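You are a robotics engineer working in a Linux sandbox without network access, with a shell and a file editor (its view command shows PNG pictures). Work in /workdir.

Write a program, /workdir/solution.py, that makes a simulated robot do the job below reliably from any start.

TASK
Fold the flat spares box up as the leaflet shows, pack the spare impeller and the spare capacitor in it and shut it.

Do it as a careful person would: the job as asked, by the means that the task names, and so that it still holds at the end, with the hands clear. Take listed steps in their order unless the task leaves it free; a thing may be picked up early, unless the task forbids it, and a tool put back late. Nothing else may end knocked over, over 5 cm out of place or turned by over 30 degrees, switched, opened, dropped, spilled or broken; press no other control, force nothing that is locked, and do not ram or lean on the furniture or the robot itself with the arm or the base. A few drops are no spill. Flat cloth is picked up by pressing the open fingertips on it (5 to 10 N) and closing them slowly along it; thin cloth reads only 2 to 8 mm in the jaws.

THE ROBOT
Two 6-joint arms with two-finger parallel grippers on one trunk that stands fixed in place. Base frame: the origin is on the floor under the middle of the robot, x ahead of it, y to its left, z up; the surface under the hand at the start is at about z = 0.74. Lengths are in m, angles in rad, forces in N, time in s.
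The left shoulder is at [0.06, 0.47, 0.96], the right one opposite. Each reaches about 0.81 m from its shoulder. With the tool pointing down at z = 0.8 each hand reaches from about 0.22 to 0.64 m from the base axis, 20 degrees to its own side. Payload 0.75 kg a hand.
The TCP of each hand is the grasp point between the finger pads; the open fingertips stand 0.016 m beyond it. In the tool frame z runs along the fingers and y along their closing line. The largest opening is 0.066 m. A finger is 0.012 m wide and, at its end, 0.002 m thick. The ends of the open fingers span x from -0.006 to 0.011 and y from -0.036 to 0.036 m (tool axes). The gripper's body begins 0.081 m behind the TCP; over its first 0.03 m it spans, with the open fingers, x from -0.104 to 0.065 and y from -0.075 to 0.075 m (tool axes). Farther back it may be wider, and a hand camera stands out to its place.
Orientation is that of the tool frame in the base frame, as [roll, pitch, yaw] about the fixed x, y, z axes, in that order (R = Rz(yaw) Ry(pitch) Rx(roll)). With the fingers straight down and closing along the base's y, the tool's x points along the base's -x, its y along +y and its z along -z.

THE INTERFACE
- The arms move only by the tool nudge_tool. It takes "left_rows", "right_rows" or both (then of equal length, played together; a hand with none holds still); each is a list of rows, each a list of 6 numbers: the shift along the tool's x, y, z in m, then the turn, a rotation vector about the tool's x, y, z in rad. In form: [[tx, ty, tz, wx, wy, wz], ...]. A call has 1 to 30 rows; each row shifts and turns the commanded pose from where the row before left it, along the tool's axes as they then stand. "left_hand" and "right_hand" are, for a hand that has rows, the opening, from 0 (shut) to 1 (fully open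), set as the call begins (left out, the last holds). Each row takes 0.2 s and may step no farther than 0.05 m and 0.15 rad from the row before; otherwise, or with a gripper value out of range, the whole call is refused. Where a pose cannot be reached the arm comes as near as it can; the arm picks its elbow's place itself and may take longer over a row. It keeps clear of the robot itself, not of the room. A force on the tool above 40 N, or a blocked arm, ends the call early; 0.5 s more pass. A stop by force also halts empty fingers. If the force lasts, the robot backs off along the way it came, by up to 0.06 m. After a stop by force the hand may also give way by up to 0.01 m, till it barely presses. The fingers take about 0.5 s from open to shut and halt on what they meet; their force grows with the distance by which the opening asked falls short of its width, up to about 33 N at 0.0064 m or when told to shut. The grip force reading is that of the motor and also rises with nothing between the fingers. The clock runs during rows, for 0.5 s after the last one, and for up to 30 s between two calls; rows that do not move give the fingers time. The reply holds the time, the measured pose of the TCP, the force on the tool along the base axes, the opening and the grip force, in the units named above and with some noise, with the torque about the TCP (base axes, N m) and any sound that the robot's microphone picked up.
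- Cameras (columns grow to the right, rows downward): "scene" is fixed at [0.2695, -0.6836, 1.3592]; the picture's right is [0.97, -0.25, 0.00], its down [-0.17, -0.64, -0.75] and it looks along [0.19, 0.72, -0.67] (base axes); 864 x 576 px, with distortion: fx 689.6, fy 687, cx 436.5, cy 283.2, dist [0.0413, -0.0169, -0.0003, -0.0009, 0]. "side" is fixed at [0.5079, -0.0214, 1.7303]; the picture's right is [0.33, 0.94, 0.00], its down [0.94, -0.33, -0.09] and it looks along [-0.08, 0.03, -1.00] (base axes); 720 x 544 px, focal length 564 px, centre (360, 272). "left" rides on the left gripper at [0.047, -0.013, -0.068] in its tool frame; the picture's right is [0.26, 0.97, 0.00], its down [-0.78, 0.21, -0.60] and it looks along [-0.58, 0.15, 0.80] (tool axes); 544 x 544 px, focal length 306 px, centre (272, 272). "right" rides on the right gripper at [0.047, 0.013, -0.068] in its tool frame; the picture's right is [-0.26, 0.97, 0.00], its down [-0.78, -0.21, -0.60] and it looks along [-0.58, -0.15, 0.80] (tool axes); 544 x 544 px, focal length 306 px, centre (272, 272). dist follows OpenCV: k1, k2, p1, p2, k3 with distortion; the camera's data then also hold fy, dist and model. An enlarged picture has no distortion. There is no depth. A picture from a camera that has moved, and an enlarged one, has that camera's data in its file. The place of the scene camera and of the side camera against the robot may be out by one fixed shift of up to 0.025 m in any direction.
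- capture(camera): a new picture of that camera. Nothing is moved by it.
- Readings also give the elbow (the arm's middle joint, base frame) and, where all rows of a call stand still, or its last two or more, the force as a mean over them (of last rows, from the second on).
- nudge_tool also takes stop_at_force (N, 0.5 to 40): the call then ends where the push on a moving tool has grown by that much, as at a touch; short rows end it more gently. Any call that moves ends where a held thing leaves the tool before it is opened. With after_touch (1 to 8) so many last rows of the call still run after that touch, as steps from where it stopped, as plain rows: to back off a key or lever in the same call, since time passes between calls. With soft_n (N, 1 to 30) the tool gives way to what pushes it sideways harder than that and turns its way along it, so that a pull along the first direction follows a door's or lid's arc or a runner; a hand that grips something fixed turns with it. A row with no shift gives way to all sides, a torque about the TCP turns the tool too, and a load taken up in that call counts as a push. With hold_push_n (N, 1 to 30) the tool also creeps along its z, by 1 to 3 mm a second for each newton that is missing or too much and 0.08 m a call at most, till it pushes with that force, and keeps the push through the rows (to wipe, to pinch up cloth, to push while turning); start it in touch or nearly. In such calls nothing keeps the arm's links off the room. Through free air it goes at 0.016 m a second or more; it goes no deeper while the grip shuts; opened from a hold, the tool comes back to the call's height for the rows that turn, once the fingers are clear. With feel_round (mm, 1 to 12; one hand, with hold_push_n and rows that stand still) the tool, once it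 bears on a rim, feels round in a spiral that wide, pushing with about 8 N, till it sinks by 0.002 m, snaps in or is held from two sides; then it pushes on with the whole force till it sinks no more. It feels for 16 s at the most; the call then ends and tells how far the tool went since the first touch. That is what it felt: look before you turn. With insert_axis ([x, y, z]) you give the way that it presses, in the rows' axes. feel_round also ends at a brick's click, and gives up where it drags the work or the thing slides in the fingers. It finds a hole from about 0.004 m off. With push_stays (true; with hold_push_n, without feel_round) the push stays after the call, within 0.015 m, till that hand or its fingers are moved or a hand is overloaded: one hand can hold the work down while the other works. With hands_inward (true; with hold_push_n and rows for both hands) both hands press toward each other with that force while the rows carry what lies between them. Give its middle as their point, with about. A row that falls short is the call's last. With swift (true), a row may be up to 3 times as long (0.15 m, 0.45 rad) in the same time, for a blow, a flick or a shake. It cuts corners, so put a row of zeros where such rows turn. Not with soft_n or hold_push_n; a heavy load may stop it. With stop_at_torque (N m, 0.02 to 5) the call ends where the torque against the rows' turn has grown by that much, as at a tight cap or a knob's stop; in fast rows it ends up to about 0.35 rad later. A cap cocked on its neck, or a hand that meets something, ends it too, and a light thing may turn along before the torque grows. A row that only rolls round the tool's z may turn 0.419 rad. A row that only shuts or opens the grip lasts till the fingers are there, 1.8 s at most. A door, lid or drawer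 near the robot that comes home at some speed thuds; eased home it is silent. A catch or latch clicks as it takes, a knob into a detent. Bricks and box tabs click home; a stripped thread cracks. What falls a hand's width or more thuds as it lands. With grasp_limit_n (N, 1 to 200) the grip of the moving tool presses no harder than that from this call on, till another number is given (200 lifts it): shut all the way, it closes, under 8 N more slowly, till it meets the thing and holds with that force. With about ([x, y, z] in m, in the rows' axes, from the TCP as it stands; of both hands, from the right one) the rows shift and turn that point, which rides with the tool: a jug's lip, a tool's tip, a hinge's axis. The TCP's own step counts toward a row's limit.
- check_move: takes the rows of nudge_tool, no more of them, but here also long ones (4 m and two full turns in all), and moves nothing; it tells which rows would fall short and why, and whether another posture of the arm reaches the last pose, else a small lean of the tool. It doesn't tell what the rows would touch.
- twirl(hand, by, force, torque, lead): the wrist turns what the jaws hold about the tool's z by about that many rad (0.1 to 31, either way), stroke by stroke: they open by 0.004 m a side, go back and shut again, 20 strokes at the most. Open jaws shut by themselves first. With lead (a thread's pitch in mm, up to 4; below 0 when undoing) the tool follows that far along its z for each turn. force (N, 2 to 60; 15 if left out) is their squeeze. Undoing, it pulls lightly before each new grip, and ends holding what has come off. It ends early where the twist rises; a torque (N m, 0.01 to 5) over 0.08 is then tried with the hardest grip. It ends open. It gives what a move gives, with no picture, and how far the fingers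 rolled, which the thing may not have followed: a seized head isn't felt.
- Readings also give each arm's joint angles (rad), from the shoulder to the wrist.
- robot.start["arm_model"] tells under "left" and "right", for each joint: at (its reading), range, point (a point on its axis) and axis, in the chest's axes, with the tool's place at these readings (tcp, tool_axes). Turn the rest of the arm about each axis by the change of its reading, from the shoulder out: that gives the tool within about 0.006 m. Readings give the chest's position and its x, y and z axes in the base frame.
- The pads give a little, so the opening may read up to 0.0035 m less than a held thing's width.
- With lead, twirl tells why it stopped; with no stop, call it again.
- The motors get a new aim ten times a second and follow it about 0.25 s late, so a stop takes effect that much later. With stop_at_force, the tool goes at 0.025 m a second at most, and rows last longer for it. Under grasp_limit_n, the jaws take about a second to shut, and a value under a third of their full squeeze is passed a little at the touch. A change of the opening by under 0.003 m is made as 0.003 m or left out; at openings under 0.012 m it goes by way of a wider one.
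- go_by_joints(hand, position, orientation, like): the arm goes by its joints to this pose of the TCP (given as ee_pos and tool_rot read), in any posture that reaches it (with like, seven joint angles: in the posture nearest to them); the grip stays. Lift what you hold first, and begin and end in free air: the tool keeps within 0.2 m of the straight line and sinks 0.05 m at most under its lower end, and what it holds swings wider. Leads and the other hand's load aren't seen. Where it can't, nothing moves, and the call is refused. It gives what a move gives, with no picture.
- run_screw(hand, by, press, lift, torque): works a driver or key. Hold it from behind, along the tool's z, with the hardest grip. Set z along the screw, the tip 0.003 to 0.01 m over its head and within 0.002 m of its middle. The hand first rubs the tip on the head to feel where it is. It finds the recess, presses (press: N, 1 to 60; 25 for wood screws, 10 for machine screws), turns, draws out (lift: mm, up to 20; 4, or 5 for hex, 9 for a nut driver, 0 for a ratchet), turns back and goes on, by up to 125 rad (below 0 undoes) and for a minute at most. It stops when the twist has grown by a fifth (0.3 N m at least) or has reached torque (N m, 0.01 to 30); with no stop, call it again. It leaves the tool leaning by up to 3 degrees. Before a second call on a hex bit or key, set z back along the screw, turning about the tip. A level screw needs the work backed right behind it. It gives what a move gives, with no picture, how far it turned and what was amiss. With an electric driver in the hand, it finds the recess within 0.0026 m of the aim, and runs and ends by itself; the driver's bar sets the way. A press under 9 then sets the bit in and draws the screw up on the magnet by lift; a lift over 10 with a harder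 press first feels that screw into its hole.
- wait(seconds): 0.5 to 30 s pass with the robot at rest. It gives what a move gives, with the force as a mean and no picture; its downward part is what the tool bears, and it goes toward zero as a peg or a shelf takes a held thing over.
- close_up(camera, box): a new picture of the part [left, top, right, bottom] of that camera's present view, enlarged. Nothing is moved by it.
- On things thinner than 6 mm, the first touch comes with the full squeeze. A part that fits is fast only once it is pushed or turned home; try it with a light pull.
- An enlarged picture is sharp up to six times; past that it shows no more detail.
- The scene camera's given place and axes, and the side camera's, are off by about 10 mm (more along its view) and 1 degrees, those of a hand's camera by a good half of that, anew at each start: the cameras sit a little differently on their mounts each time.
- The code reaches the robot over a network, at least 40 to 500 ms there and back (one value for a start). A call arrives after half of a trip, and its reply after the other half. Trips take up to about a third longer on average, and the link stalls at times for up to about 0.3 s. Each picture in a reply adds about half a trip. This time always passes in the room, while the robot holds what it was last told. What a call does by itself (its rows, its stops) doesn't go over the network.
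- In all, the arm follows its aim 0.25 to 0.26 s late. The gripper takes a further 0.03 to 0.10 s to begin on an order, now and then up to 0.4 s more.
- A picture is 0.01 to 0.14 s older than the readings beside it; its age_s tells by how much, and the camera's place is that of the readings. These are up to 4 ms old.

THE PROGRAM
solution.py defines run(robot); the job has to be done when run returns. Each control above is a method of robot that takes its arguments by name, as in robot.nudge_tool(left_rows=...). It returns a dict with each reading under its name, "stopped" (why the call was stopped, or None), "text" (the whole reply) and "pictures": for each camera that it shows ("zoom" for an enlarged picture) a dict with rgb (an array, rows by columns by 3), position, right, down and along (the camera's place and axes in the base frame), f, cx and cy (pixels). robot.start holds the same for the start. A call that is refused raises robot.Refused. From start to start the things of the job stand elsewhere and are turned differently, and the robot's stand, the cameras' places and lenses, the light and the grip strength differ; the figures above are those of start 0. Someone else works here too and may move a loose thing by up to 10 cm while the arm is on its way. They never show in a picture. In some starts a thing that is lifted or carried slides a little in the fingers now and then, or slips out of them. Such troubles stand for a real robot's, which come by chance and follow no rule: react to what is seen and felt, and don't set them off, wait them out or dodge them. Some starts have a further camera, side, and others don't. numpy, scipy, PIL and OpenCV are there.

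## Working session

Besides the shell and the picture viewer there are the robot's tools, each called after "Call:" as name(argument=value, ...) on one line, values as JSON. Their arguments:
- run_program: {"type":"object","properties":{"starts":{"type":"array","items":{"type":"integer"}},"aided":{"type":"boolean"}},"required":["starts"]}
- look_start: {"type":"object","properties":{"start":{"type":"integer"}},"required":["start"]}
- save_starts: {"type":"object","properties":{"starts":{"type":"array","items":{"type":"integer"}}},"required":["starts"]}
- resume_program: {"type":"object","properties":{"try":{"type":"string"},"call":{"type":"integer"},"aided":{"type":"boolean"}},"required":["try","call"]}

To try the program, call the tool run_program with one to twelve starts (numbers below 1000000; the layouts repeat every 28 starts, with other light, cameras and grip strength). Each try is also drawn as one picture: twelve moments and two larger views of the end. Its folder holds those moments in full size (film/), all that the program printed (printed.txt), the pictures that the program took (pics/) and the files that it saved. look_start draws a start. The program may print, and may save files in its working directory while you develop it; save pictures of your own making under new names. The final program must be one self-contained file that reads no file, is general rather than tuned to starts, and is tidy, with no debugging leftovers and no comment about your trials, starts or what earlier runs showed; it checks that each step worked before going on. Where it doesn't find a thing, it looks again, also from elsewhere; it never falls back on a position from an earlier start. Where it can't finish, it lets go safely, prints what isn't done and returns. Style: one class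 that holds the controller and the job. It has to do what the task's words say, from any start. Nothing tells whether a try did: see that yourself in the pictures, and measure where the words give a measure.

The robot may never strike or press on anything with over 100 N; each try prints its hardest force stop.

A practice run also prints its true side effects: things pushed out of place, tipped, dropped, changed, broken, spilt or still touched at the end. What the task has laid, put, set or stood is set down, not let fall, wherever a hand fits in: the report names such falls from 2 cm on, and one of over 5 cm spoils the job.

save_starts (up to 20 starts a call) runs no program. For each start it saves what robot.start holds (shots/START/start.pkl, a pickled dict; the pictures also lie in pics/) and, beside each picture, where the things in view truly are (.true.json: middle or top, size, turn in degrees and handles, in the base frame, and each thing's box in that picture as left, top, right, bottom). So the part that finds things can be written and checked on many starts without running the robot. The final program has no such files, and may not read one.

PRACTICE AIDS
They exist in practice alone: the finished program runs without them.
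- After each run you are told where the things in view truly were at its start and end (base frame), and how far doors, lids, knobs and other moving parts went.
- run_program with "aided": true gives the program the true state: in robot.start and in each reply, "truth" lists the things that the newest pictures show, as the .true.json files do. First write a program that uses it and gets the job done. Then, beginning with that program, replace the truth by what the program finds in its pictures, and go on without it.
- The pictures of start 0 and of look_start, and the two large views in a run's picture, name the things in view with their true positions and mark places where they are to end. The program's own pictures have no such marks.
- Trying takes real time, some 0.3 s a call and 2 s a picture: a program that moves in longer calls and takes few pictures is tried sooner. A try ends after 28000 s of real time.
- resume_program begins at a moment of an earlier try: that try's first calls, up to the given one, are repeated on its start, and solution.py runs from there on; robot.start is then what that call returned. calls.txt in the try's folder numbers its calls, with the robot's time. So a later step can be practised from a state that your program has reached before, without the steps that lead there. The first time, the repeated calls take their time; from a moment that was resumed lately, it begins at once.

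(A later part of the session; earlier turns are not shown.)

```bash
cd /workdir/new; cat f1_motion.py
```

```text
class BoxPacker:
    """Calibrates the arms on the blank, tracks the box in the cameras and does the job."""

    def __init__(self, robot):
        self.robot, self.reply = robot, robot.start
        self.cameras = [name for name in RIG if name in HANDS or name in robot.start['pictures']]
        self.rig, self.rig_weight = np.zeros(36), np.diag(RIG_SPREAD ** -2)
        # The box frame is left-handed when the lid lies on the right, so that one plan serves both ways.
        self.origin, self.axes, self.angles, self.table = np.array([420., -60., TABLE]), np.eye(3), {}, TABLE
        self.front, self.rear, self.handed = 'right', 'left', np.eye(3)
        self.tip = {hand: self.fingertip() for hand in HANDS}
        self.joints, self.command, self.trailing, self.force = {}, {}, {}, {}

    # ------------------------------------------------------------------ moving

    def call(self, control, **arguments):
        reply = getattr(self.robot, control)(**arguments)
        if 'left_ee_pos' in reply:
            self.reply = reply
        return reply

    def gap(self, hand):
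        return self.reply[hand + '_finger_gap'] * 1000

    def push(self, hand):
        """The force on the tool, in the box frame."""
        return self.axes.T @ self.reply[hand + '_force']

    def reading(self, hand):
        """The pose of the tool as the robot reads it."""
        return (np.array(self.reply[hand + '_ee_pos']) * 1000,
                Rotation.from_euler('xyz', self.reply[hand + '_tool_rot']).as_matrix())

    def read_joints(self, hand):
        return inverse(hand, *self.reading(hand), np.delete(self.reply[hand + '_joint angles'], 2))

    @staticmethod
    def fingertip(y=0., x=sum(TIP_X) / 2):
        """A point at the end of the fingers, in the tool frame."""
        return np.array([x, y, TIP_Z])

    def pose(self, hand, q):
        """The true place of the hand's working tip and the rotation of its tool, in the box frame."""
        place, rotation = forward(hand, q + self.rig[RIG[hand]][:6])
        rotation = self.axes.T @ rotation @ self.handed
        return self.axes.T @ (place - self.origin) + rotation @ self.tip[hand], rotation

    def aim(self, hand):
        return self.pose(hand, self.joints[hand])

    def place(self, hand):
        """Where the working tip has got to."""
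        return self.pose(hand, self.read_joints(hand))[0]

    def solve(self, hand, place, rotation, near=None):
        """The joint readings at which the working tip truly has this pose."""
        offsets = self.rig[RIG[hand]][:6]
        return inverse(hand, self.origin + self.axes @ (place - rotation @ self.tip[hand]),
                       self.axes @ rotation @ self.handed, None if near is None else near + offsets) - offsets

    def restart(self, hand, q=None):
        """Set the robot's command to known joint angles; by default to where the arm stands."""
        q = self.read_joints(hand) if q is None else q
        place, rotation = forward(hand, q)
        self.call('go_by_joints', hand=hand, position=(place / 1000).tolist(),
                  orientation=Rotation.from_matrix(rotation).as_euler('xyz').tolist(), like=np.insert(q, 2, 0).tolist())
        self.joints[hand], self.command[hand] = q, (place, rotation)
        self.trailing[hand], self.force[hand] = np.zeros(6), np.zeros(3)

    def lead(self, hand, q, force):
        """The pose to command so that the soft arm comes to q and pushes with this force."""
        self.trailing[hand] = np.clip(self.trailing[hand] + (q - self.joints[hand]) / .002, -1, 1)
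        self.joints[hand], self.force[hand] = q, force
        place, rotation = forward('right', q)
        outward = about_z(q[0]) @ X
        wrist = (place - rotation @ Z * HAND - SHOULDER) @ outward / 1000
        overhang = rotation @ Z @ outward * HAND / 1000
        sag = np.array([0, 55 * wrist + 20 * overhang - 2.5, 5.3, -1.5, 1, 0]) / 1000
        friction = np.array([3, 4.5 + 35 * wrist, 9.3, 2.5, 6.2, 3.2]) / 1000
        levers = (np.array([forward(hand, q + step)[0] for step in np.eye(6) * 1e-5]) - forward(hand, q)[0]) / 1e-5
        return forward(hand, q + self.trailing[hand] * friction - sag + levers @ self.axes @ force / JOINT_STIFFNESS)

    def follow(self, paths, gaps, **options):
        """Run equally long paths of (joint angles, force). Returns whether they ran to their end."""
        rows = {hand: [] for hand in paths}
        for steps in zip(*paths.values()):
            shifts = {}
            for hand, (q, force) in zip(paths, steps):
                (place, rotation), goal = self.command[hand], self.lead(hand, q, force)
                shifts[hand] = rotation.T @ (goal[0] - place) / 1000, unspin(rotation.T @ goal[1])
                self.command[hand] = goal
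            parts = 1 + int(max(max(np.linalg.norm(v) / .049, np.linalg.norm(w) / .148) for v, w in shifts.values()))
            for hand, (v, w) in shifts.items():
                rows[hand] += [(np.r_[spin(w * k / parts).T @ v, w] / parts).tolist() for k in range(parts)]
        options.update({hand + '_hand': gap / OPEN for hand, gap in gaps.items()})
        for first in range(0, max(map(len, rows.values())), 30):
            reply = self.call('nudge_tool', **{hand + '_rows': r[first:first + 30] for hand, r in rows.items()}, **options)
            if reply['stopped']:
                for hand in HANDS:
                    self.restart(hand)
                return False
        return True

    def move(self, goals, gaps=None, step=25., stay=0, **options):
        """Move working tips in straight lines through their goals, each (place, rotation, force).

        What is None or left out of a goal is kept. The force is what the tip exerts on top of holding its place.
        """
        count = max(map(len, goals.values()))
        now = {hand: (*self.aim(hand), self.force[hand]) for hand in goals}
        near, paths = dict(self.joints), {hand: [] for hand in goals}
        for k in range(count):
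            ahead = {hand: [old if new is None else np.asarray(new, float)
                            for old, new in zip(now[hand], (*way[min(k, len(way) - 1)], None, None, None))]
                     for hand, way in goals.items()}
            turns = {hand: unspin(now[hand][1].T @ ahead[hand][1]) for hand in goals}
            parts = 1 + int(max(max(np.linalg.norm(ahead[hand][0] - now[hand][0]) / step,
                                    np.linalg.norm(turns[hand]) / .14) for hand in goals))
            for hand in goals:
                (place, rotation, force), (end, _, end_force) = now[hand], ahead[hand]
                for part in np.arange(1, parts + 1) / parts:
                    near[hand] = self.solve(hand, place + (end - place) * part, rotation @ spin(turns[hand] * part), near[hand])
                    paths[hand].append((near[hand], force + (end_force - force) * part))
            now = ahead
        return self.follow({hand: path + path[-1:] * stay for hand, path in paths.items()}, gaps or {}, **options)

    def go(self, hand, *goals, gap=None, **options):
        """The same for one hand."""
        return self.move({hand: goals or [()]}, None if gap is None else {hand: gap}, **options)

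    def swing(self, goals, gaps=None):
        """Go through free air by the joints, to a (place, rotation) for each hand."""
        self.swing_joints({hand: self.solve(hand, np.asarray(place, float), rotation)
                           for hand, (place, rotation) in goals.items()}, gaps)

    def swing_joints(self, ends, gaps=None):
        parts = 1 + int(max(np.max(np.abs(q - self.joints[hand]) / [.08, .08, .1, .14, .14, .14]) for hand, q in ends.items()))
        paths = {hand: [(step, np.zeros(3)) for step in np.linspace(self.joints[hand], q, parts + 1)[1:]]
                 for hand, q in ends.items()}
        if not self.follow(paths, gaps or {}):
            raise RuntimeError('an arm was stopped on its way')

    @staticmethod
    def posture(x, y, z, heading, about_x, about_y):
        """Joint angles, the same for either arm, of a pose of the right hand over the bench."""
        return inverse('right', np.array([x, y, TABLE + z]), turn(X, about_x) @ turn(Y, about_y) @ down(heading))
```

```bash
cd /workdir/new; cat f2_sight.py
```

```text
    # ------------------------------------------------------------------ seeing

    def camera(self, view):
        """The true place and axes (right, down, along) of the camera that took a view."""
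        errors, (place, axes) = self.rig[RIG[view['camera']]], view['mount']
        place, axes = place + errors[-3:], spin(errors[-6:-3]) @ axes
        if view['camera'] in HANDS:
            tool, rotation = forward(view['camera'], view['joints'] + errors[:6])
            place, axes = tool + rotation @ place, rotation @ axes
        return place + view['slack'][3:], spin(view['slack'][:3]) @ axes

    def to_camera(self, view):
        """The rotation and shift from the box frame to the camera's."""
        place, axes = self.camera(view)
        return axes.T @ self.axes, axes.T @ (self.origin - place)

    def as_view(self, camera, picture):
        """A picture with its camera's given mount, on the tool or in the room."""
        u, _, v = np.linalg.svd(np.column_stack([picture['right'], picture['down'], picture['along']]))
        view = dict(picture, camera=camera, slack=np.zeros(6), mount=(np.array(picture['position']) * 1000, u @ v))
        if camera in HANDS:
            place, rotation = self.reading(camera)
            view.update(joints=self.read_joints(camera), mount=(rotation.T @ (view['mount'][0] - place), rotation.T @ u @ v))
        return view

    def view(self, camera, whole=False):
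        """A new view; a fixed camera zooms in on the box. What is too dark to judge, as the robot, is masked."""
        if camera in HANDS or whole:
            picture = self.call('capture', camera=camera)['pictures'][camera]
        else:
            first = self.as_view(camera, self.robot.start['pictures'][camera])
            rotation, shift = self.to_camera(first)
            pixels = project(first, np.vstack(slabs(self.angles)) @ rotation.T + shift)
            margin, size = 40 * first['f'] / shift[2], first['rgb'].shape[1::-1]
            window = np.r_[np.clip(pixels.min(0) - margin, 0, np.subtract(size, 40)), np.clip(pixels.max(0) + margin, 40, size)]
            picture = self.call('close_up', camera=camera, box=window.astype(int).tolist())['pictures']['zoom']
        return self.with_maps(self.as_view(camera, picture))

    def with_maps(self, view):
        rgb = cv2.GaussianBlur(view['rgb'].astype('f4'), (0, 0), .8)
        view['light'], view['warmth'] = rgb.mean(2), np.log((rgb[..., 0] + 8) / (rgb[..., 2] + 8))
        inside = self.box_mask(view) > 0
        inside |= inside.sum() < 500
        card = view['warmth'] > np.percentile(view['warmth'][inside], 85) - CARD_STEP / 2
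        lit = card | (view['light'] > .45 * np.percentile(view['light'][card & inside], 60))
        lit = cv2.morphologyEx(lit.astype('f4'), cv2.MORPH_CLOSE, np.ones((13, 13), 'u1'))
        view['usable'] = cv2.erode(lit, np.ones((5, 5), 'u1'), borderValue=0)
        return view

    def box_mask(self, view):
        rotation, shift = self.to_camera(view)
        return silhouette(view, [corners @ rotation.T + shift for corners in slabs(self.angles)])

    def outline(self, view):
        """The edge samples that should show against the bench: index, pixel, outward normal, pixels per mm."""
        rotation, shift = self.to_camera(view)
        points, directions = edges(self.angles)
        points, directions = points @ rotation.T + shift, directions @ rotation.T
        mask, pixels, normals = self.box_mask(view), project(view, points), across(view, points, directions)
        contrast = sample(mask, pixels - 1.3 * normals) - sample(mask, pixels + 1.3 * normals)
        normals *= np.sign(contrast)[:, None]
        scale = view['f'] / np.maximum(points[:, 2], 25)
        seen = (np.abs(contrast) > .55) & (points[:, 2] > 25) & (sample(1 - mask, pixels + normals * 2) > .5)
        seen &= np.abs((directions * points).sum(1)) < .95 * np.linalg.norm(points, axis=1)
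        for distance in (3, 6):
            seen &= sample(mask, pixels + normals * scale[:, None] * distance) < .5
        lower_is_outer = ((pixels[::2] - pixels[1::2]) * (normals[::2] + normals[1::2])).sum(1) > 0
        both = seen[::2] & seen[1::2]
        seen[::2] &= ~both | lower_is_outer
        seen[1::2] &= ~both | ~lower_is_outer
        index = np.flatnonzero(seen)
        return index, pixels[index], normals[index], scale[index]

    @staticmethod
    def contrast(view, inner, outer):
        """How well pairs of pixels look like card and bench, from -0.3 for no step to 0.7."""
        step = np.clip((sample(view['warmth'], inner) - sample(view['warmth'], outer)) / CARD_STEP, 0, 1)
        return (step - .3) * sample(view['usable'], inner) * sample(view['usable'], outer)

    def search(self, views, reach, sweep, pitch):
        """Slide the box up to reach and turn it up to sweep, to where its outline fits the views best."""
        steps = np.arange(-(reach // pitch), reach // pitch + 1) * pitch
        shifts = np.stack(np.meshgrid(steps, steps, [0.]), -1).reshape(-1, 1, 3)
        yaws = np.linspace(-sweep, sweep, 2 * int(2.6 * sweep / pitch) + 1)
        middle, scores = edges(self.angles)[0].mean(0) * (X + Y), np.zeros((len(yaws), len(shifts)))
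        for view in views:
            index, _, normals, _ = (part[::2 if pitch < 6 else 3] for part in self.outline(view))
            rotation, shift = self.to_camera(view)
            points = edges(self.angles)[0][index] - middle
            outward = np.c_[normals, 0 * index] @ rotation * max(.8 * pitch, 2.)
            places = ((middle + shifts) @ rotation.T + shift).astype('f4')
            for k, yaw in enumerate(yaws):
                inner, outer = (project(view, ((points + side * outward) @ (rotation @ turn(Z, yaw)).T).astype('f4') + places)
                                for side in (-1, 1))
                scores[k] += self.contrast(view, inner, outer).sum(1)
        scores -= (shifts[:, 0] ** 2).sum(1) / reach ** 2 + (yaws[:, None] / sweep) ** 2
        k, j = np.unravel_index(scores.argmax(), scores.shape)
        self.origin = self.origin + self.axes @ (middle + shifts[j, 0] - turn(Z, yaws[k]) @ middle)
        self.axes = self.axes @ turn(Z, yaws[k])

    def search_angle(self, views, name, spread):
        """Set one crease to the angle, near the expected one, at which the outline fits best."""
        expected, scores = self.angles.get(name, 0.), {}
        for change in np.linspace(-2.5 * spread, 2.5 * spread, 2 * int(2.5 * spread / 3) + 1):
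            self.angles[name] = expected + change
            scores[expected + change] = -(change / spread) ** 2
            for view in views:
                _, pixels, normals, scale = self.outline(view)
                step = normals * scale[:, None] * 1.5
                scores[expected + change] += self.contrast(view, pixels - step, pixels + step).sum()
        self.angles[name] = max(scores, key=scores.get)

    def match(self, view, width):
        """The outline's samples that have an edge of card near by: index, that edge's pixel, normal."""
        index, pixels, normals, _ = self.outline(view)
        usable = sample(view['usable'], pixels[:, None] + np.linspace(-width - 1, width + 1, 7)[:, None] * normals[:, None])
        usable = usable.min(1, initial=1) > .5
        targets, fall = falling_edges(view['warmth'], pixels, normals, width)
        found = usable & (fall > .16 * CARD_STEP)
        view['tested'] = usable.sum()
        return index[found], targets[found], normals[found]

    def camera_motions(self, view):
        """How the view's camera turns and shifts with each error of the rig."""
        motions, (place, axes) = np.zeros((36, 6)), self.camera(view)
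        for k in range(36)[RIG[view['camera']]]:
            self.rig[k] += 1e-5
            moved, turned = self.camera(view)
            self.rig[k] -= 1e-5
            motions[k] = np.r_[unspin(turned @ axes.T), moved - place] / 1e-5
        return motions

    def fit(self, views, spread, creases=None, slack=(.003, .7), widths=(10, 6, 4, 2.5), learn=False):
        """Fit the box's pose and the given creases, and with learn the rig too, to the edges in the views.

        spread holds the expected errors of tilt, yaw (rad), place and height; creases those of their angles;
        slack those of each single view. Returns the standard errors of the pose and of the creases.
        """
        creases = creases or {}
        origin, axes, angles, rig = self.origin, self.axes, dict(self.angles), self.rig.copy()
        first_rig = 6 + len(creases)
        first_slack = first_rig + 36
        prior = np.diag(np.r_[np.repeat(spread, [2, 1, 2, 1]), list(creases.values()), np.full(36, 1e-9),
                              np.tile(np.repeat(slack, 3), len(views))] ** -2.)
        if learn:
            prior[first_rig:first_slack, first_rig:first_slack] = self.rig_weight
        change = np.r_[np.zeros(first_slack), np.ravel([view['slack'] for view in views])]
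        for width in widths:
            matches = [self.match(view, width) for view in views]
            for _ in range(2):
                weight, pull = prior.copy(), prior @ change
                points = edges(self.angles)[0]
                bends = [(edges({**self.angles, name: self.angles.get(name, 0) + .01})[0] - points) / .01 for name in creases]
                for k, (view, (index, targets, normals)) in enumerate(zip(views, matches)):
                    place, camera_axes = self.camera(view)
                    levers = points[index] @ self.axes.T
                    rays = levers + self.origin - place
                    misses = [((project(view, (rays + step) @ camera_axes) - targets) * normals).sum(1)
                              for step in (0, .01 * X, .01 * Y, .01 * Z)]
                    miss, slope = misses[0], (np.array(misses[1:]) - misses[0]).T / .01
                    rows = np.zeros((len(index), len(change)))
                    rows[:, :6] = np.c_[np.cross(levers, slope), slope]
                    for j, bend in enumerate(bends):
                        rows[:, 6 + j] = (bend[index] @ self.axes.T * slope).sum(1)
                    by_camera = -np.c_[np.cross(rays, slope), slope]
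                    rows[:, first_slack + 6 * k:][:, :6] = by_camera
                    if learn:
                        rows[:, first_rig:first_slack] = by_camera @ self.camera_motions(view).T
                    trust = 1 / (1 + (4 * miss / width) ** 2) / (width / 2) ** 2
                    weight += rows.T @ (rows * trust[:, None])
                    pull += rows.T @ (trust * miss)
                    view['fitted'] = (np.abs(miss) < 1.5).sum()
                change -= np.linalg.solve(weight, pull)
                self.axes, self.origin = spin(change[:3]) @ axes, origin + change[3:6]
                self.angles.update({name: angles.get(name, 0) + bend for name, bend in zip(creases, change[6:])})
                self.rig = rig + change[first_rig:first_slack]
                for view, own in zip(views, change[first_slack:].reshape(-1, 6)):
                    view['slack'] = own.copy()
        errors = np.linalg.inv(weight)
        if learn:
            self.rig_weight = np.linalg.inv(errors[first_rig:first_slack, first_rig:first_slack])
        return np.sqrt(np.diag(errors))[:first_rig]

    def fit_mount(self, view):
        """The turn and shift of a hand's camera on its mount, from how it sees the open fingers."""
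        shade = -np.log(view['light'] + 25)
        points, directions, inside = finger_edges(self.gap(view['camera']))
        place, axes = view['mount']
        normals = across(view, (points - place) @ axes, directions @ axes)
        normals *= np.sign(((project(view, (points - place) @ axes) - project(view, (inside - place) @ axes)) * normals).sum(1))[:, None]

        def pixels(error):
            return project(view, (points - place - error[3:]) @ spin(error[:3]) @ axes)

        steps = np.arange(-18., 18.1)
        shifts = np.stack(np.meshgrid(steps, steps, steps[::2]), -1).reshape(-1, 1, 3) @ axes.T
        tried, soft = project(view, (points - place - shifts) @ axes), cv2.GaussianBlur(shade, (0, 0), 1.3)
        shown = sample(np.ones_like(shade), tried + 6) * sample(np.ones_like(shade), tried - 6)
        scores = (np.clip(sample(soft, tried - 3 * normals) - sample(soft, tried + 3 * normals), -.2, .5) * shown).sum(1)
        error, prior = np.r_[0, 0, 0, shifts[scores.argmax(), 0]], np.diag(np.repeat([.006, 6.], 3) ** -2.)
        for width in (10, 6, 4, 3):
            targets, fall = falling_edges(shade, pixels(error), normals, width)
            found = (fall > .12) & (sample(np.ones_like(shade), targets + width + 2) * sample(np.ones_like(shade), targets - width - 2) > .9)
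            for _ in range(3):
                misses = [((pixels(error + step) - targets) * normals).sum(1)[found] for step in (np.zeros(6), *np.eye(6) * 1e-5)]
                rows, trust = (np.array(misses[1:]) - misses[0]).T / 1e-5, 1 / (1 + (4 * misses[0] / width) ** 2)
                error = error - np.linalg.solve(rows.T @ (rows * trust[:, None]) + prior, rows.T @ (trust * misses[0]) + prior @ error)
        return error

    def calibrate(self, views, reach):
        """Learn the rig's errors from views of the flat blank, after lining each view up by itself."""
        origin, axes = self.origin, self.axes
        for view in views:
            place, camera_axes = self.camera(view)
            self.search([view], reach, reach / 5, 3.)
            back = axes @ self.axes.T
            view['slack'] = np.r_[unspin(back), origin + back @ (place - self.origin) - place]
            self.origin, self.axes = origin, axes
            self.fit([view], (1e-6,) * 4, slack=(.05, 20.), widths=(14, 10, 7, 5, 3))
        good = [view for view in views if view['fitted'] > max(35, .7 * view['tested'])]
        if any(sum(view['camera'] == hand for view in good) < 3 for hand in HANDS):
            return False
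        self.fit(good, (1e-4, .2, 50., 2.), widths=(4, 4, 3, 2.5), learn=True)
        return self.fits(good) and max(np.linalg.norm(view['slack'][3:]) for view in good) < 3

    @staticmethod
    def fits(views):
        return sum(view['fitted'] for view in views) > max(50, .7 * sum(view['tested'] for view in views))

    def survey(self):
        """Views from all cameras, with the hands high over the bench."""
        self.swing_joints({hand: self.posture(*SURVEY) for hand in HANDS}, {hand: OPEN for hand in HANDS})
        return [self.view(camera, whole=True) for camera in self.cameras]

    def find_blank(self):
        """Find the flat blank, learn the rig's errors on it and see which hand stands at which end."""
        for hand in HANDS:
            self.restart(hand)
        for _ in range(3):
            self.rig, self.rig_weight = np.zeros(36), np.diag(RIG_SPREAD ** -2)
            self.origin, self.axes = np.array([420., -60., TABLE]), np.eye(3)
            views = self.survey()
            self.search(views, 220., 180., 12.)
            self.search(views, 18., 5., 3.)
            views = [view for view in views if view['camera'] in HANDS]
            for hand, other in (HANDS, HANDS[::-1]):
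                self.swing_joints({hand: self.posture(*SURVEY), other: self.posture(*ASIDE)})
                for pose in CALIBRATION:
                    self.swing_joints({hand: self.posture(*pose)})
                    views.append(self.view(hand))
                self.rig[RIG[hand]][6:] = np.median([self.fit_mount(view) for view in views[-5:]], 0)
                self.swing_joints({hand: self.posture(*ASIDE)})
            self.swing_joints({hand: self.posture(*ASIDE) for hand in HANDS})
            if self.calibrate(views + [self.view(camera) for camera in self.cameras if camera not in HANDS], 42.):
                break
        else:
            raise RuntimeError('the flat blank was not found')
        self.table = self.origin[2]
        if self.axes[1, 1] < 0:
            self.axes = self.axes @ np.diag([-1., 1., 1.])
            self.front, self.rear, self.handed = 'left', 'right', MIRROR

    def track(self, views, creases, reach):
        """Update the box's pose and the named creases from views, or leave all as it was if they do not fit."""
        before = self.origin, self.axes, dict(self.angles)
        if reach > 30:
            self.search(views, reach, 30., 10.)
        self.search(views, 16., 5., 2.5)
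        for name, spread in creases.items():
            if spread > 4:
                self.search_angle(views, name, spread)
        errors = self.fit(views, (.005, .03, 5., 1.), {name: min(spread, 5.) for name, spread in creases.items()})
        if not self.fits(views) or errors[2] > .008 or errors[3:5].max() > 1.3:
            self.origin, self.axes, self.angles = before
            return False
        self.origin[2] = self.table
        self.axes = spin(np.cross(self.axes[:, 2], Z)) @ self.axes
        return True

    def locate(self, creases=None, retreat=True):
        """Look for the box where it is expected, then farther off, then, if the hands may leave, from above.

        creases names the angles to be measured, each with its expected error.
        """
        creases = {**{name: 2. for name, angle in self.angles.items() if angle}, **(creases or {})}
        if self.track([self.view(camera) for camera in self.cameras], creases, 0):
            return True
        if self.track([self.view(camera, whole=True) for camera in self.cameras], creases, 120.):
            return True
        if not retreat:
            return False
        self.move({hand: [(self.aim(hand)[0] * (X + Y) + Z * max(130, self.aim(hand)[0][2]),)] for hand in HANDS})
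        views = self.survey()
        if self.track(views, creases, 0) or self.track(views, {name: 3 * spread for name, spread in creases.items()}, 120.):
            return False
        raise RuntimeError('the box is not where or as it should be')
```

```bash
cd /workdir/new; cat f3_hands.py f4_tray.py
```

```text
    # ------------------------------------------------------------------ small skills

    def approach(self, goals, gaps=None, creases=None):
        """Bring hands to poses over the box, and aim again after a fresh look."""
        for _ in range(3):
            self.swing(goals, gaps)
            if self.locate(creases) and all(np.linalg.norm(self.aim(hand)[0] - place) < 15 for hand, (place, _) in goals.items()):
                return
        raise RuntimeError('the box could not be seen from the working pose')

    def park(self, hand):
        self.swing({hand: ((-60, 300, 170), down(0, -10)) if hand == self.rear else ((-60, -230, 170), down(180, -10))})

    def rise(self, hand, height=80., gap=None):
        """Take the force off a hand and lift it straight up."""
        place = self.aim(hand)[0]
        self.go(hand, (place + 4 * Z, None, (0, 0, 0)), (place + height * Z,), gap=gap)

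    def press(self, hand, force):
        """Trim the downward push of a hand that rests on the box."""
        for _ in range(3):
            missing = force - (self.push(hand)[2] - 4)
            if abs(missing) < 3:
                return
            self.go(hand, (None, None, self.force[hand] - Z * np.clip(missing, -8, 9)))

    def hold_down(self, hand, spot, rotation, force, gap=OPEN, height=CARD, look=True):
        """Pin the box to the bench with both open fingertips."""
        self.tip[hand] = self.fingertip(x=TIP_X[int(rotation[2, 0] < 0)])
        (self.approach if look else self.swing)({hand: ((*spot, max(85, height + 45)), rotation)}, {hand: gap})
        self.go(hand, ((*spot, height + 9), rotation))
        self.go(hand, ((*spot, height), rotation, -7 * Z), step=3)
        self.press(hand, force)

    def way_to(self, x, y):
        """The shift and turn, in the box frame, that bring the box square to this place on the bench."""
        square = self.axes.T @ self.handed
        return (self.axes.T @ (self.handed @ [x, y, self.table] - self.origin),
                np.degrees(np.arctan2(square[1, 0], square[0, 0])))

    def expect(self, shift, angle):
        """Note that the box has been moved by this much."""
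        self.origin, self.axes = self.origin + self.axes @ shift, self.axes @ turn(Z, angle)

    def carry(self, hand, x, y):
        """Slide the box that the hand holds to a place on the bench."""
        (shift, angle), (place, rotation) = self.way_to(x, y), self.aim(hand)
        if self.go(hand, *[(shift * k + turn(Z, angle * k) @ place, turn(Z, angle * k) @ rotation)
                           for k in (.25, .5, .75, 1)], step=12):
            self.expect(shift, angle)

    def holds_card(self, hand):
        return .8 < self.gap(hand) < 4.5

    # ------------------------------------------------------------------ folding the tray

    def place_blank(self, x, y):
        """Drag the blank, with a fingertip of each hand on it, to where both hands reach all of it."""
        spots = {self.front: np.array([0., -100., CARD]), self.rear: np.array([0., 200., CARD])}
        tools = {self.front: down(180, -20), self.rear: down(0, -20)}
        for _ in range(5):
            shift, angle = self.way_to(x, y)
            if np.linalg.norm(shift) < 8 and abs(angle) < 2.5:
                return
            self.tip = {hand: self.fingertip(x=TIP_X[1]) for hand in HANDS}
            self.approach({hand: (spots[hand] + 70 * Z, tools[hand]) for hand in HANDS}, {hand: OPEN for hand in HANDS})
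            shift, angle = self.way_to(x, y)
            self.move({hand: [(spots[hand] + 11 * Z, tools[hand])] for hand in HANDS}, {hand: 0 for hand in HANDS})
            self.move({hand: [(spots[hand], None, -8 * Z)] for hand in HANDS}, step=4)
            ways = {hand: [shift * k + turn(Z, angle * k) @ spots[hand] for k in (.25, .5, .75, 1)] for hand in HANDS}
            self.move({hand: [(place, None, 5 * unit(way[-1] - spots[hand]) - 8 * Z) for place in way]
                       for hand, way in ways.items()}, step=8)
            self.move({hand: [(way[-1] + 6 * Z, None, (0, 0, 0)), (way[-1] + 70 * Z,)] for hand, way in ways.items()},
                      {hand: 0 for hand in HANDS})
            self.expect(shift, angle)
            self.locate()
        raise RuntimeError('the blank could not be slid into reach')

    def grip_ear_edges(self, side, lean):
        """Take a flat back ear by its long edges: one fingertip outside it, the other in the slit beside it."""
        hand, out, upright, gap = self.rear, side * X, down(0, lean), 42.6

        def at(outside, z, roll=8., force=None):
            return out * (EAR_EDGE + outside) + (0, 100, z), turn(side * Y, roll) @ upright, force

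        for _ in range(4):
            self.tip[hand] = self.fingertip(side * gap / 2, TIP_X[1])
            self.approach({hand: at(6, 70)[:2]}, {hand: gap})
            self.go(hand, at(6, 20))
            self.go(hand, at(6, 8), at(6, 0, force=-2 * Z), step=4)
            z = self.place(hand)[2]
            self.go(hand, at(5, z + .4, force=(0, 0, 0)), at(-3, z + .4), at(-5, z - .5), step=2)
            outside = self.place(hand) @ out - EAR_EDGE
            self.go(hand, at(outside - 1, z, 8, -2 * out - 3 * Z),
                    *[at(outside - 2, z, roll, -2 * out - 7 * Z) for roll in (6, 4, 2, 0, -1)], stay=1)
            self.go(hand, at(outside - 1, z, 0, -7 * Z), gap=0, stay=3)
            if 37 < self.gap(hand) < 43:
                self.tip[hand] = self.fingertip(-side * 21., TIP_X[1])
                return
            self.rise(hand, 60)
        raise RuntimeError('a back ear could not be gripped')

    def start_side(self, side, lean, next_place):
        """Crease a side wall by its ear far enough to get a finger under it, and slide the blank on."""
        hand = self.rear
        for _ in range(3):
            self.grip_ear_edges(side, lean)
            place, rotation = self.aim(hand)
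            hinge = np.array([place[0] - 3.9 * side, 0, CARD / 2])
            if self.go(hand, *[(hinge + turn(-side * Y, a) @ (place + 2 * Z - hinge) + Z * min(a, 10) / 5,
                                turn(-side * Y, a) @ (rotation if a < 3 else down(0, -10)), (0, 0, 0))
                               for a in np.linspace(0, 52, 11)], stay=1):
                self.carry(hand, *next_place)
            place = self.aim(hand)[0]
            self.go(hand, (), (place + 8 * Z,), (place + (-5 * side, 0, 30),), (place + (-5 * side, 0, 70),), gap=52)
            self.angles['side', side] = 22.
            self.locate({('side', side): 10.})
            if self.angles['side', side] > 15:
                return
        raise RuntimeError('a side wall would not lift')

    def overfold(self, hand, hinge, out, upright, width, angle, rolling=0.):
        """Push a raised flap over to this angle and hold it there: it springs back by two fifths."""
        self.tip[hand] = self.fingertip(round(upright[:, 1] @ out) * OPEN / 2, TIP_X[int(upright[2, 0] > 0 or rolling > 0)])
        size = width / 47.5

        def at(outside, z, roll=0.):
            return hinge + out * outside * size + Z * z * size, turn(np.cross(out, Z), roll * rolling) @ upright

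        def missing():
            offset = self.place(hand) - hinge
            return offset[2] - CARD + offset @ out * np.tan(np.radians(180 - angle))

        self.swing({hand: (hinge + out * (width + 4.5) + 85 * Z, upright)}, {hand: OPEN})
        self.go(hand, (hinge + out * (width + 4.5) + 30 * Z,), (hinge + out * (width + 4.5) + 6 * Z,))
        self.go(hand, at(44, 6), at(39, 14), at(32, 22, 2), at(23, 28, 4), at(12, 30, 6), at(0, 30, 8),
                at(-22, 31, 10), at(-31, 27, 10), at(-35, 21, 10), at(-38, 18, 10), step=6, stay=1)
        for _ in range(7):
            if missing() < .5:
                break
            self.go(hand, (None, None, self.force[hand] - Z * min(1 + 2 * missing(), 24 - self.push(hand)[2], 7)), stay=6)
        self.call('wait', seconds=4)
        self.go(hand, (*at(-30, 28, 8), (0, 0, 0)), at(-22, 36, 4), at(-5, 55), (hinge + 80 * Z,), step=12)

    def fold_sides(self):
        self.place_blank(395, -10)
        self.start_side(FAR, -22, (415, -10))
        self.start_side(NEAR, -10, (385, -30))
        self.park(self.rear)
        self.hold_down(self.front, (0, -50), down(0, 30), 14)
        for side in (NEAR, FAR):
            self.overfold(self.rear, np.array([side * SIDE_X, 55, 0]), side * X, down(0, -20), SIDE_EDGE - SIDE_X, 158, rolling=1.)
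            self.angles.update({('side', side): 91., ('front ear', side): -31., ('back ear', side): -31.})
        self.rise(self.front)
        self.locate({name: 6. for name in self.angles})

    def fold_ear(self, hand, side, end):
        """Pinch an ear from above and twist it well past square. end is -1 at the front and 1 at the back."""
        name = ('front ear' if end < 0 else 'back ear', side)
        hinge = np.array([side * SIDE_X, end * EAR_Y, 35.])
        self.tip[hand] = self.fingertip()

        def at(angle, upright, above=0.):
            twist = turn(Z, side * end * angle)
            return hinge + twist @ Y * end * 36 + above * Z, twist @ upright

        def roll_needed(upright):
            first = last = self.solve(hand, *at(start, upright))
            for angle in range(0, 161, 20):
                last = self.solve(hand, *at(angle, upright), last)
            return max(abs(first[5]), abs(last[5]))

        start = max(self.angles.get(name, 0.), -21.)
        upright = min((down(0), down(180)), key=roll_needed)
        self.swing({hand: at(start, upright, 50)}, {hand: 48})
        self.go(hand, at(start, upright))
        self.go(hand, gap=0, stay=3)
        done = self.holds_card(hand) and self.go(hand, *[at(a, upright) for a in np.linspace(start, 160, 24)[1:]], stay=1)
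        if done:
            self.call('wait', seconds=2.5)
            done = self.holds_card(hand) and self.go(hand, *[at(a, upright) for a in np.linspace(160, 92, 10)[1:]])
        place = self.aim(hand)[0]
        self.go(hand, (), (place + 3 * Z,), (place + 25 * Z,), (place + 55 * Z,), gap=26)
        if done:
            self.angles[name] = 89.
        return done

    def fold_front_ears(self):
        self.hold_down(self.rear, (0, 170), down(0, -15), 8)
        for side in (NEAR, FAR):
            self.fold_ear(self.front, side, -1)
            self.locate(retreat=False)
        self.rise(self.rear)
        self.locate()

    def raise_front(self):
        """Lift the blank by a side wall, slide a finger under the front wall's edge and crease that wall upward."""
        hand, holder = self.front, self.rear
        self.tip[holder], self.tip[hand] = self.fingertip(), self.fingertip(-28.)
        wall, upright = np.array([-SIDE_X, 40., 28.]), down(0, -20)
        under, fork = np.array([0., -156., 14.]), turn(X, 52) @ down(90)
        self.approach({holder: (wall + 55 * Z, upright), hand: (under + (0, -50, 25), fork)}, {holder: 44, hand: 56})
        self.go(holder, (wall, upright))
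        self.go(holder, gap=0, stay=3)
        self.move({holder: [(wall + (18, 0, 62), turn(Y, 18) @ upright)], hand: [(under - 45 * Y, fork)]}, step=10)
        self.go(hand, (under,), step=10)
        self.go(holder, (wall, upright), step=10)
        self.go(holder, (), (wall + 5 * Z,), (wall + 60 * Z,), (wall + (60, 30, 80),), gap=40)
        self.hold_down(holder, (0, 30), down(180, 38), 14, look=False)

        def at(angle, radius=76.):
            return np.array([0, FRONT_Y - 1.5, CARD / 2]) + turn(X, -angle) @ Y * -radius, fork

        self.go(hand, *[at(a) for a in (20, 30, 40, 50)], *[at(a, 72) for a in (60, 70, 80, 90, 96)], step=8, stay=1)
        self.call('wait', seconds=5)
        self.go(hand, *[at(a, 72) for a in (80, 65, 50)], (at(50, 72)[0] - 40 * fork[:, 2],))
        self.angles['front'] = 51.
        self.locate({'front': 6., 'top': 3., 'inner': 3.}, retreat=False)

    def roll_inner_wall(self):
        """Roll the inner wall over the ears with one finger, till both walls lie between the jaws."""
        hand, gap = self.front, 50.
        self.tip[hand] = self.fingertip(gap / 2 + 1)

        def at(front, top, inner, radius, tilt, force=None):
            rotation, shift = fold({'front': front, 'top': top, 'inner': inner})['inner']
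            return rotation @ (0, INNER_Y - radius, 0) + shift, turn(X, tilt) @ down(90), force

        self.go(hand, ((0, -175, 95), turn(X, 45) @ down(90)), ((0, -175, 70),), gap=gap)
        self.go(hand, *[at(f, 0, 0, 24, 45) for f in (48, 62, 76, 88)], step=8)
        self.go(hand, at(90, 12, 4, 24, 42, 7 * Y), at(90, 30, 4, 25, 40, 7 * Y - 3 * Z), at(90, 50, 4, 26, 36, 4 * Y - 5 * Z),
                at(89, 70, 4, 30, 32, Y - 6 * Z), at(89, 90, 4, 34, 26, -6 * Z), step=4)
        self.go(hand, at(89, 92, 20, 36, 18, -2 * Y - 6 * Z), at(89, 92, 40, 37, 8, -4 * Y - 4 * Z),
                at(89, 92, 52, 39, 2, -4 * Y - 3 * Z), step=4)
        self.tip[hand] = self.fingertip(18.)
        self.go(hand, at(89, 92, 60, 38.5, 0, -4 * Y - Z), at(89, 92, 67, 38, 0, -4 * Y), gap=34, step=3)
        self.tip[hand] = self.fingertip()
        self.go(hand, ((0, -67.5, 12.5), None, (0, 0, 0)), gap=0, step=5, stay=2)

    def seat_tabs(self):
        """Squeeze the two walls together, then ease the grip and slide down, so that the tabs drop into their slots."""
        hand = self.front
        self.rise(self.rear)
        self.park(self.rear)
        for _ in range(15):
            self.go(hand, ((0, FRONT_Y - 1 + self.gap(hand) / 2, 12.5), None, 2 * Z), gap=0, stay=5)
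            if self.gap(hand) < 9.5:
                break
        self.expect((self.place(hand) - (0, WALL_Y, 0)) * (X + Y), 0)
        self.go(hand, (self.place(hand), None, (0, 0, 0)))
        self.carry(hand, 385, 0)
        place = self.place(hand)
        self.go(hand, (place, None, -6 * Z), stay=2)
        self.go(hand, (place - 6 * Z, None, -14 * Z), gap=5, step=1, stay=2)
        self.go(hand, gap=8.3, stay=5)
        self.go(hand, (None, None, (0, 0, 0)), (place,), (place + 55 * Z,), gap=24)
        self.angles.update(front=89.5, top=80., inner=99.)

    def press_tabs_home(self):
        hand, top = self.front, np.array([0, WALL_Y, WALL_TOP])
        self.tip[hand] = self.fingertip()
        self.approach({hand: (top + 40 * Z, down(180))}, {hand: OPEN})
        self.go(hand, (top + 9 * Z,))
        self.go(hand, (top, None, -3 * Z), step=3)
        self.go(hand, (None, None, -14 * Z), stay=4)
        self.go(hand, (None, None, -24 * Z), stay=4)
        self.rise(hand, 40)
        self.angles.update(top=89.6, inner=89.6)
```

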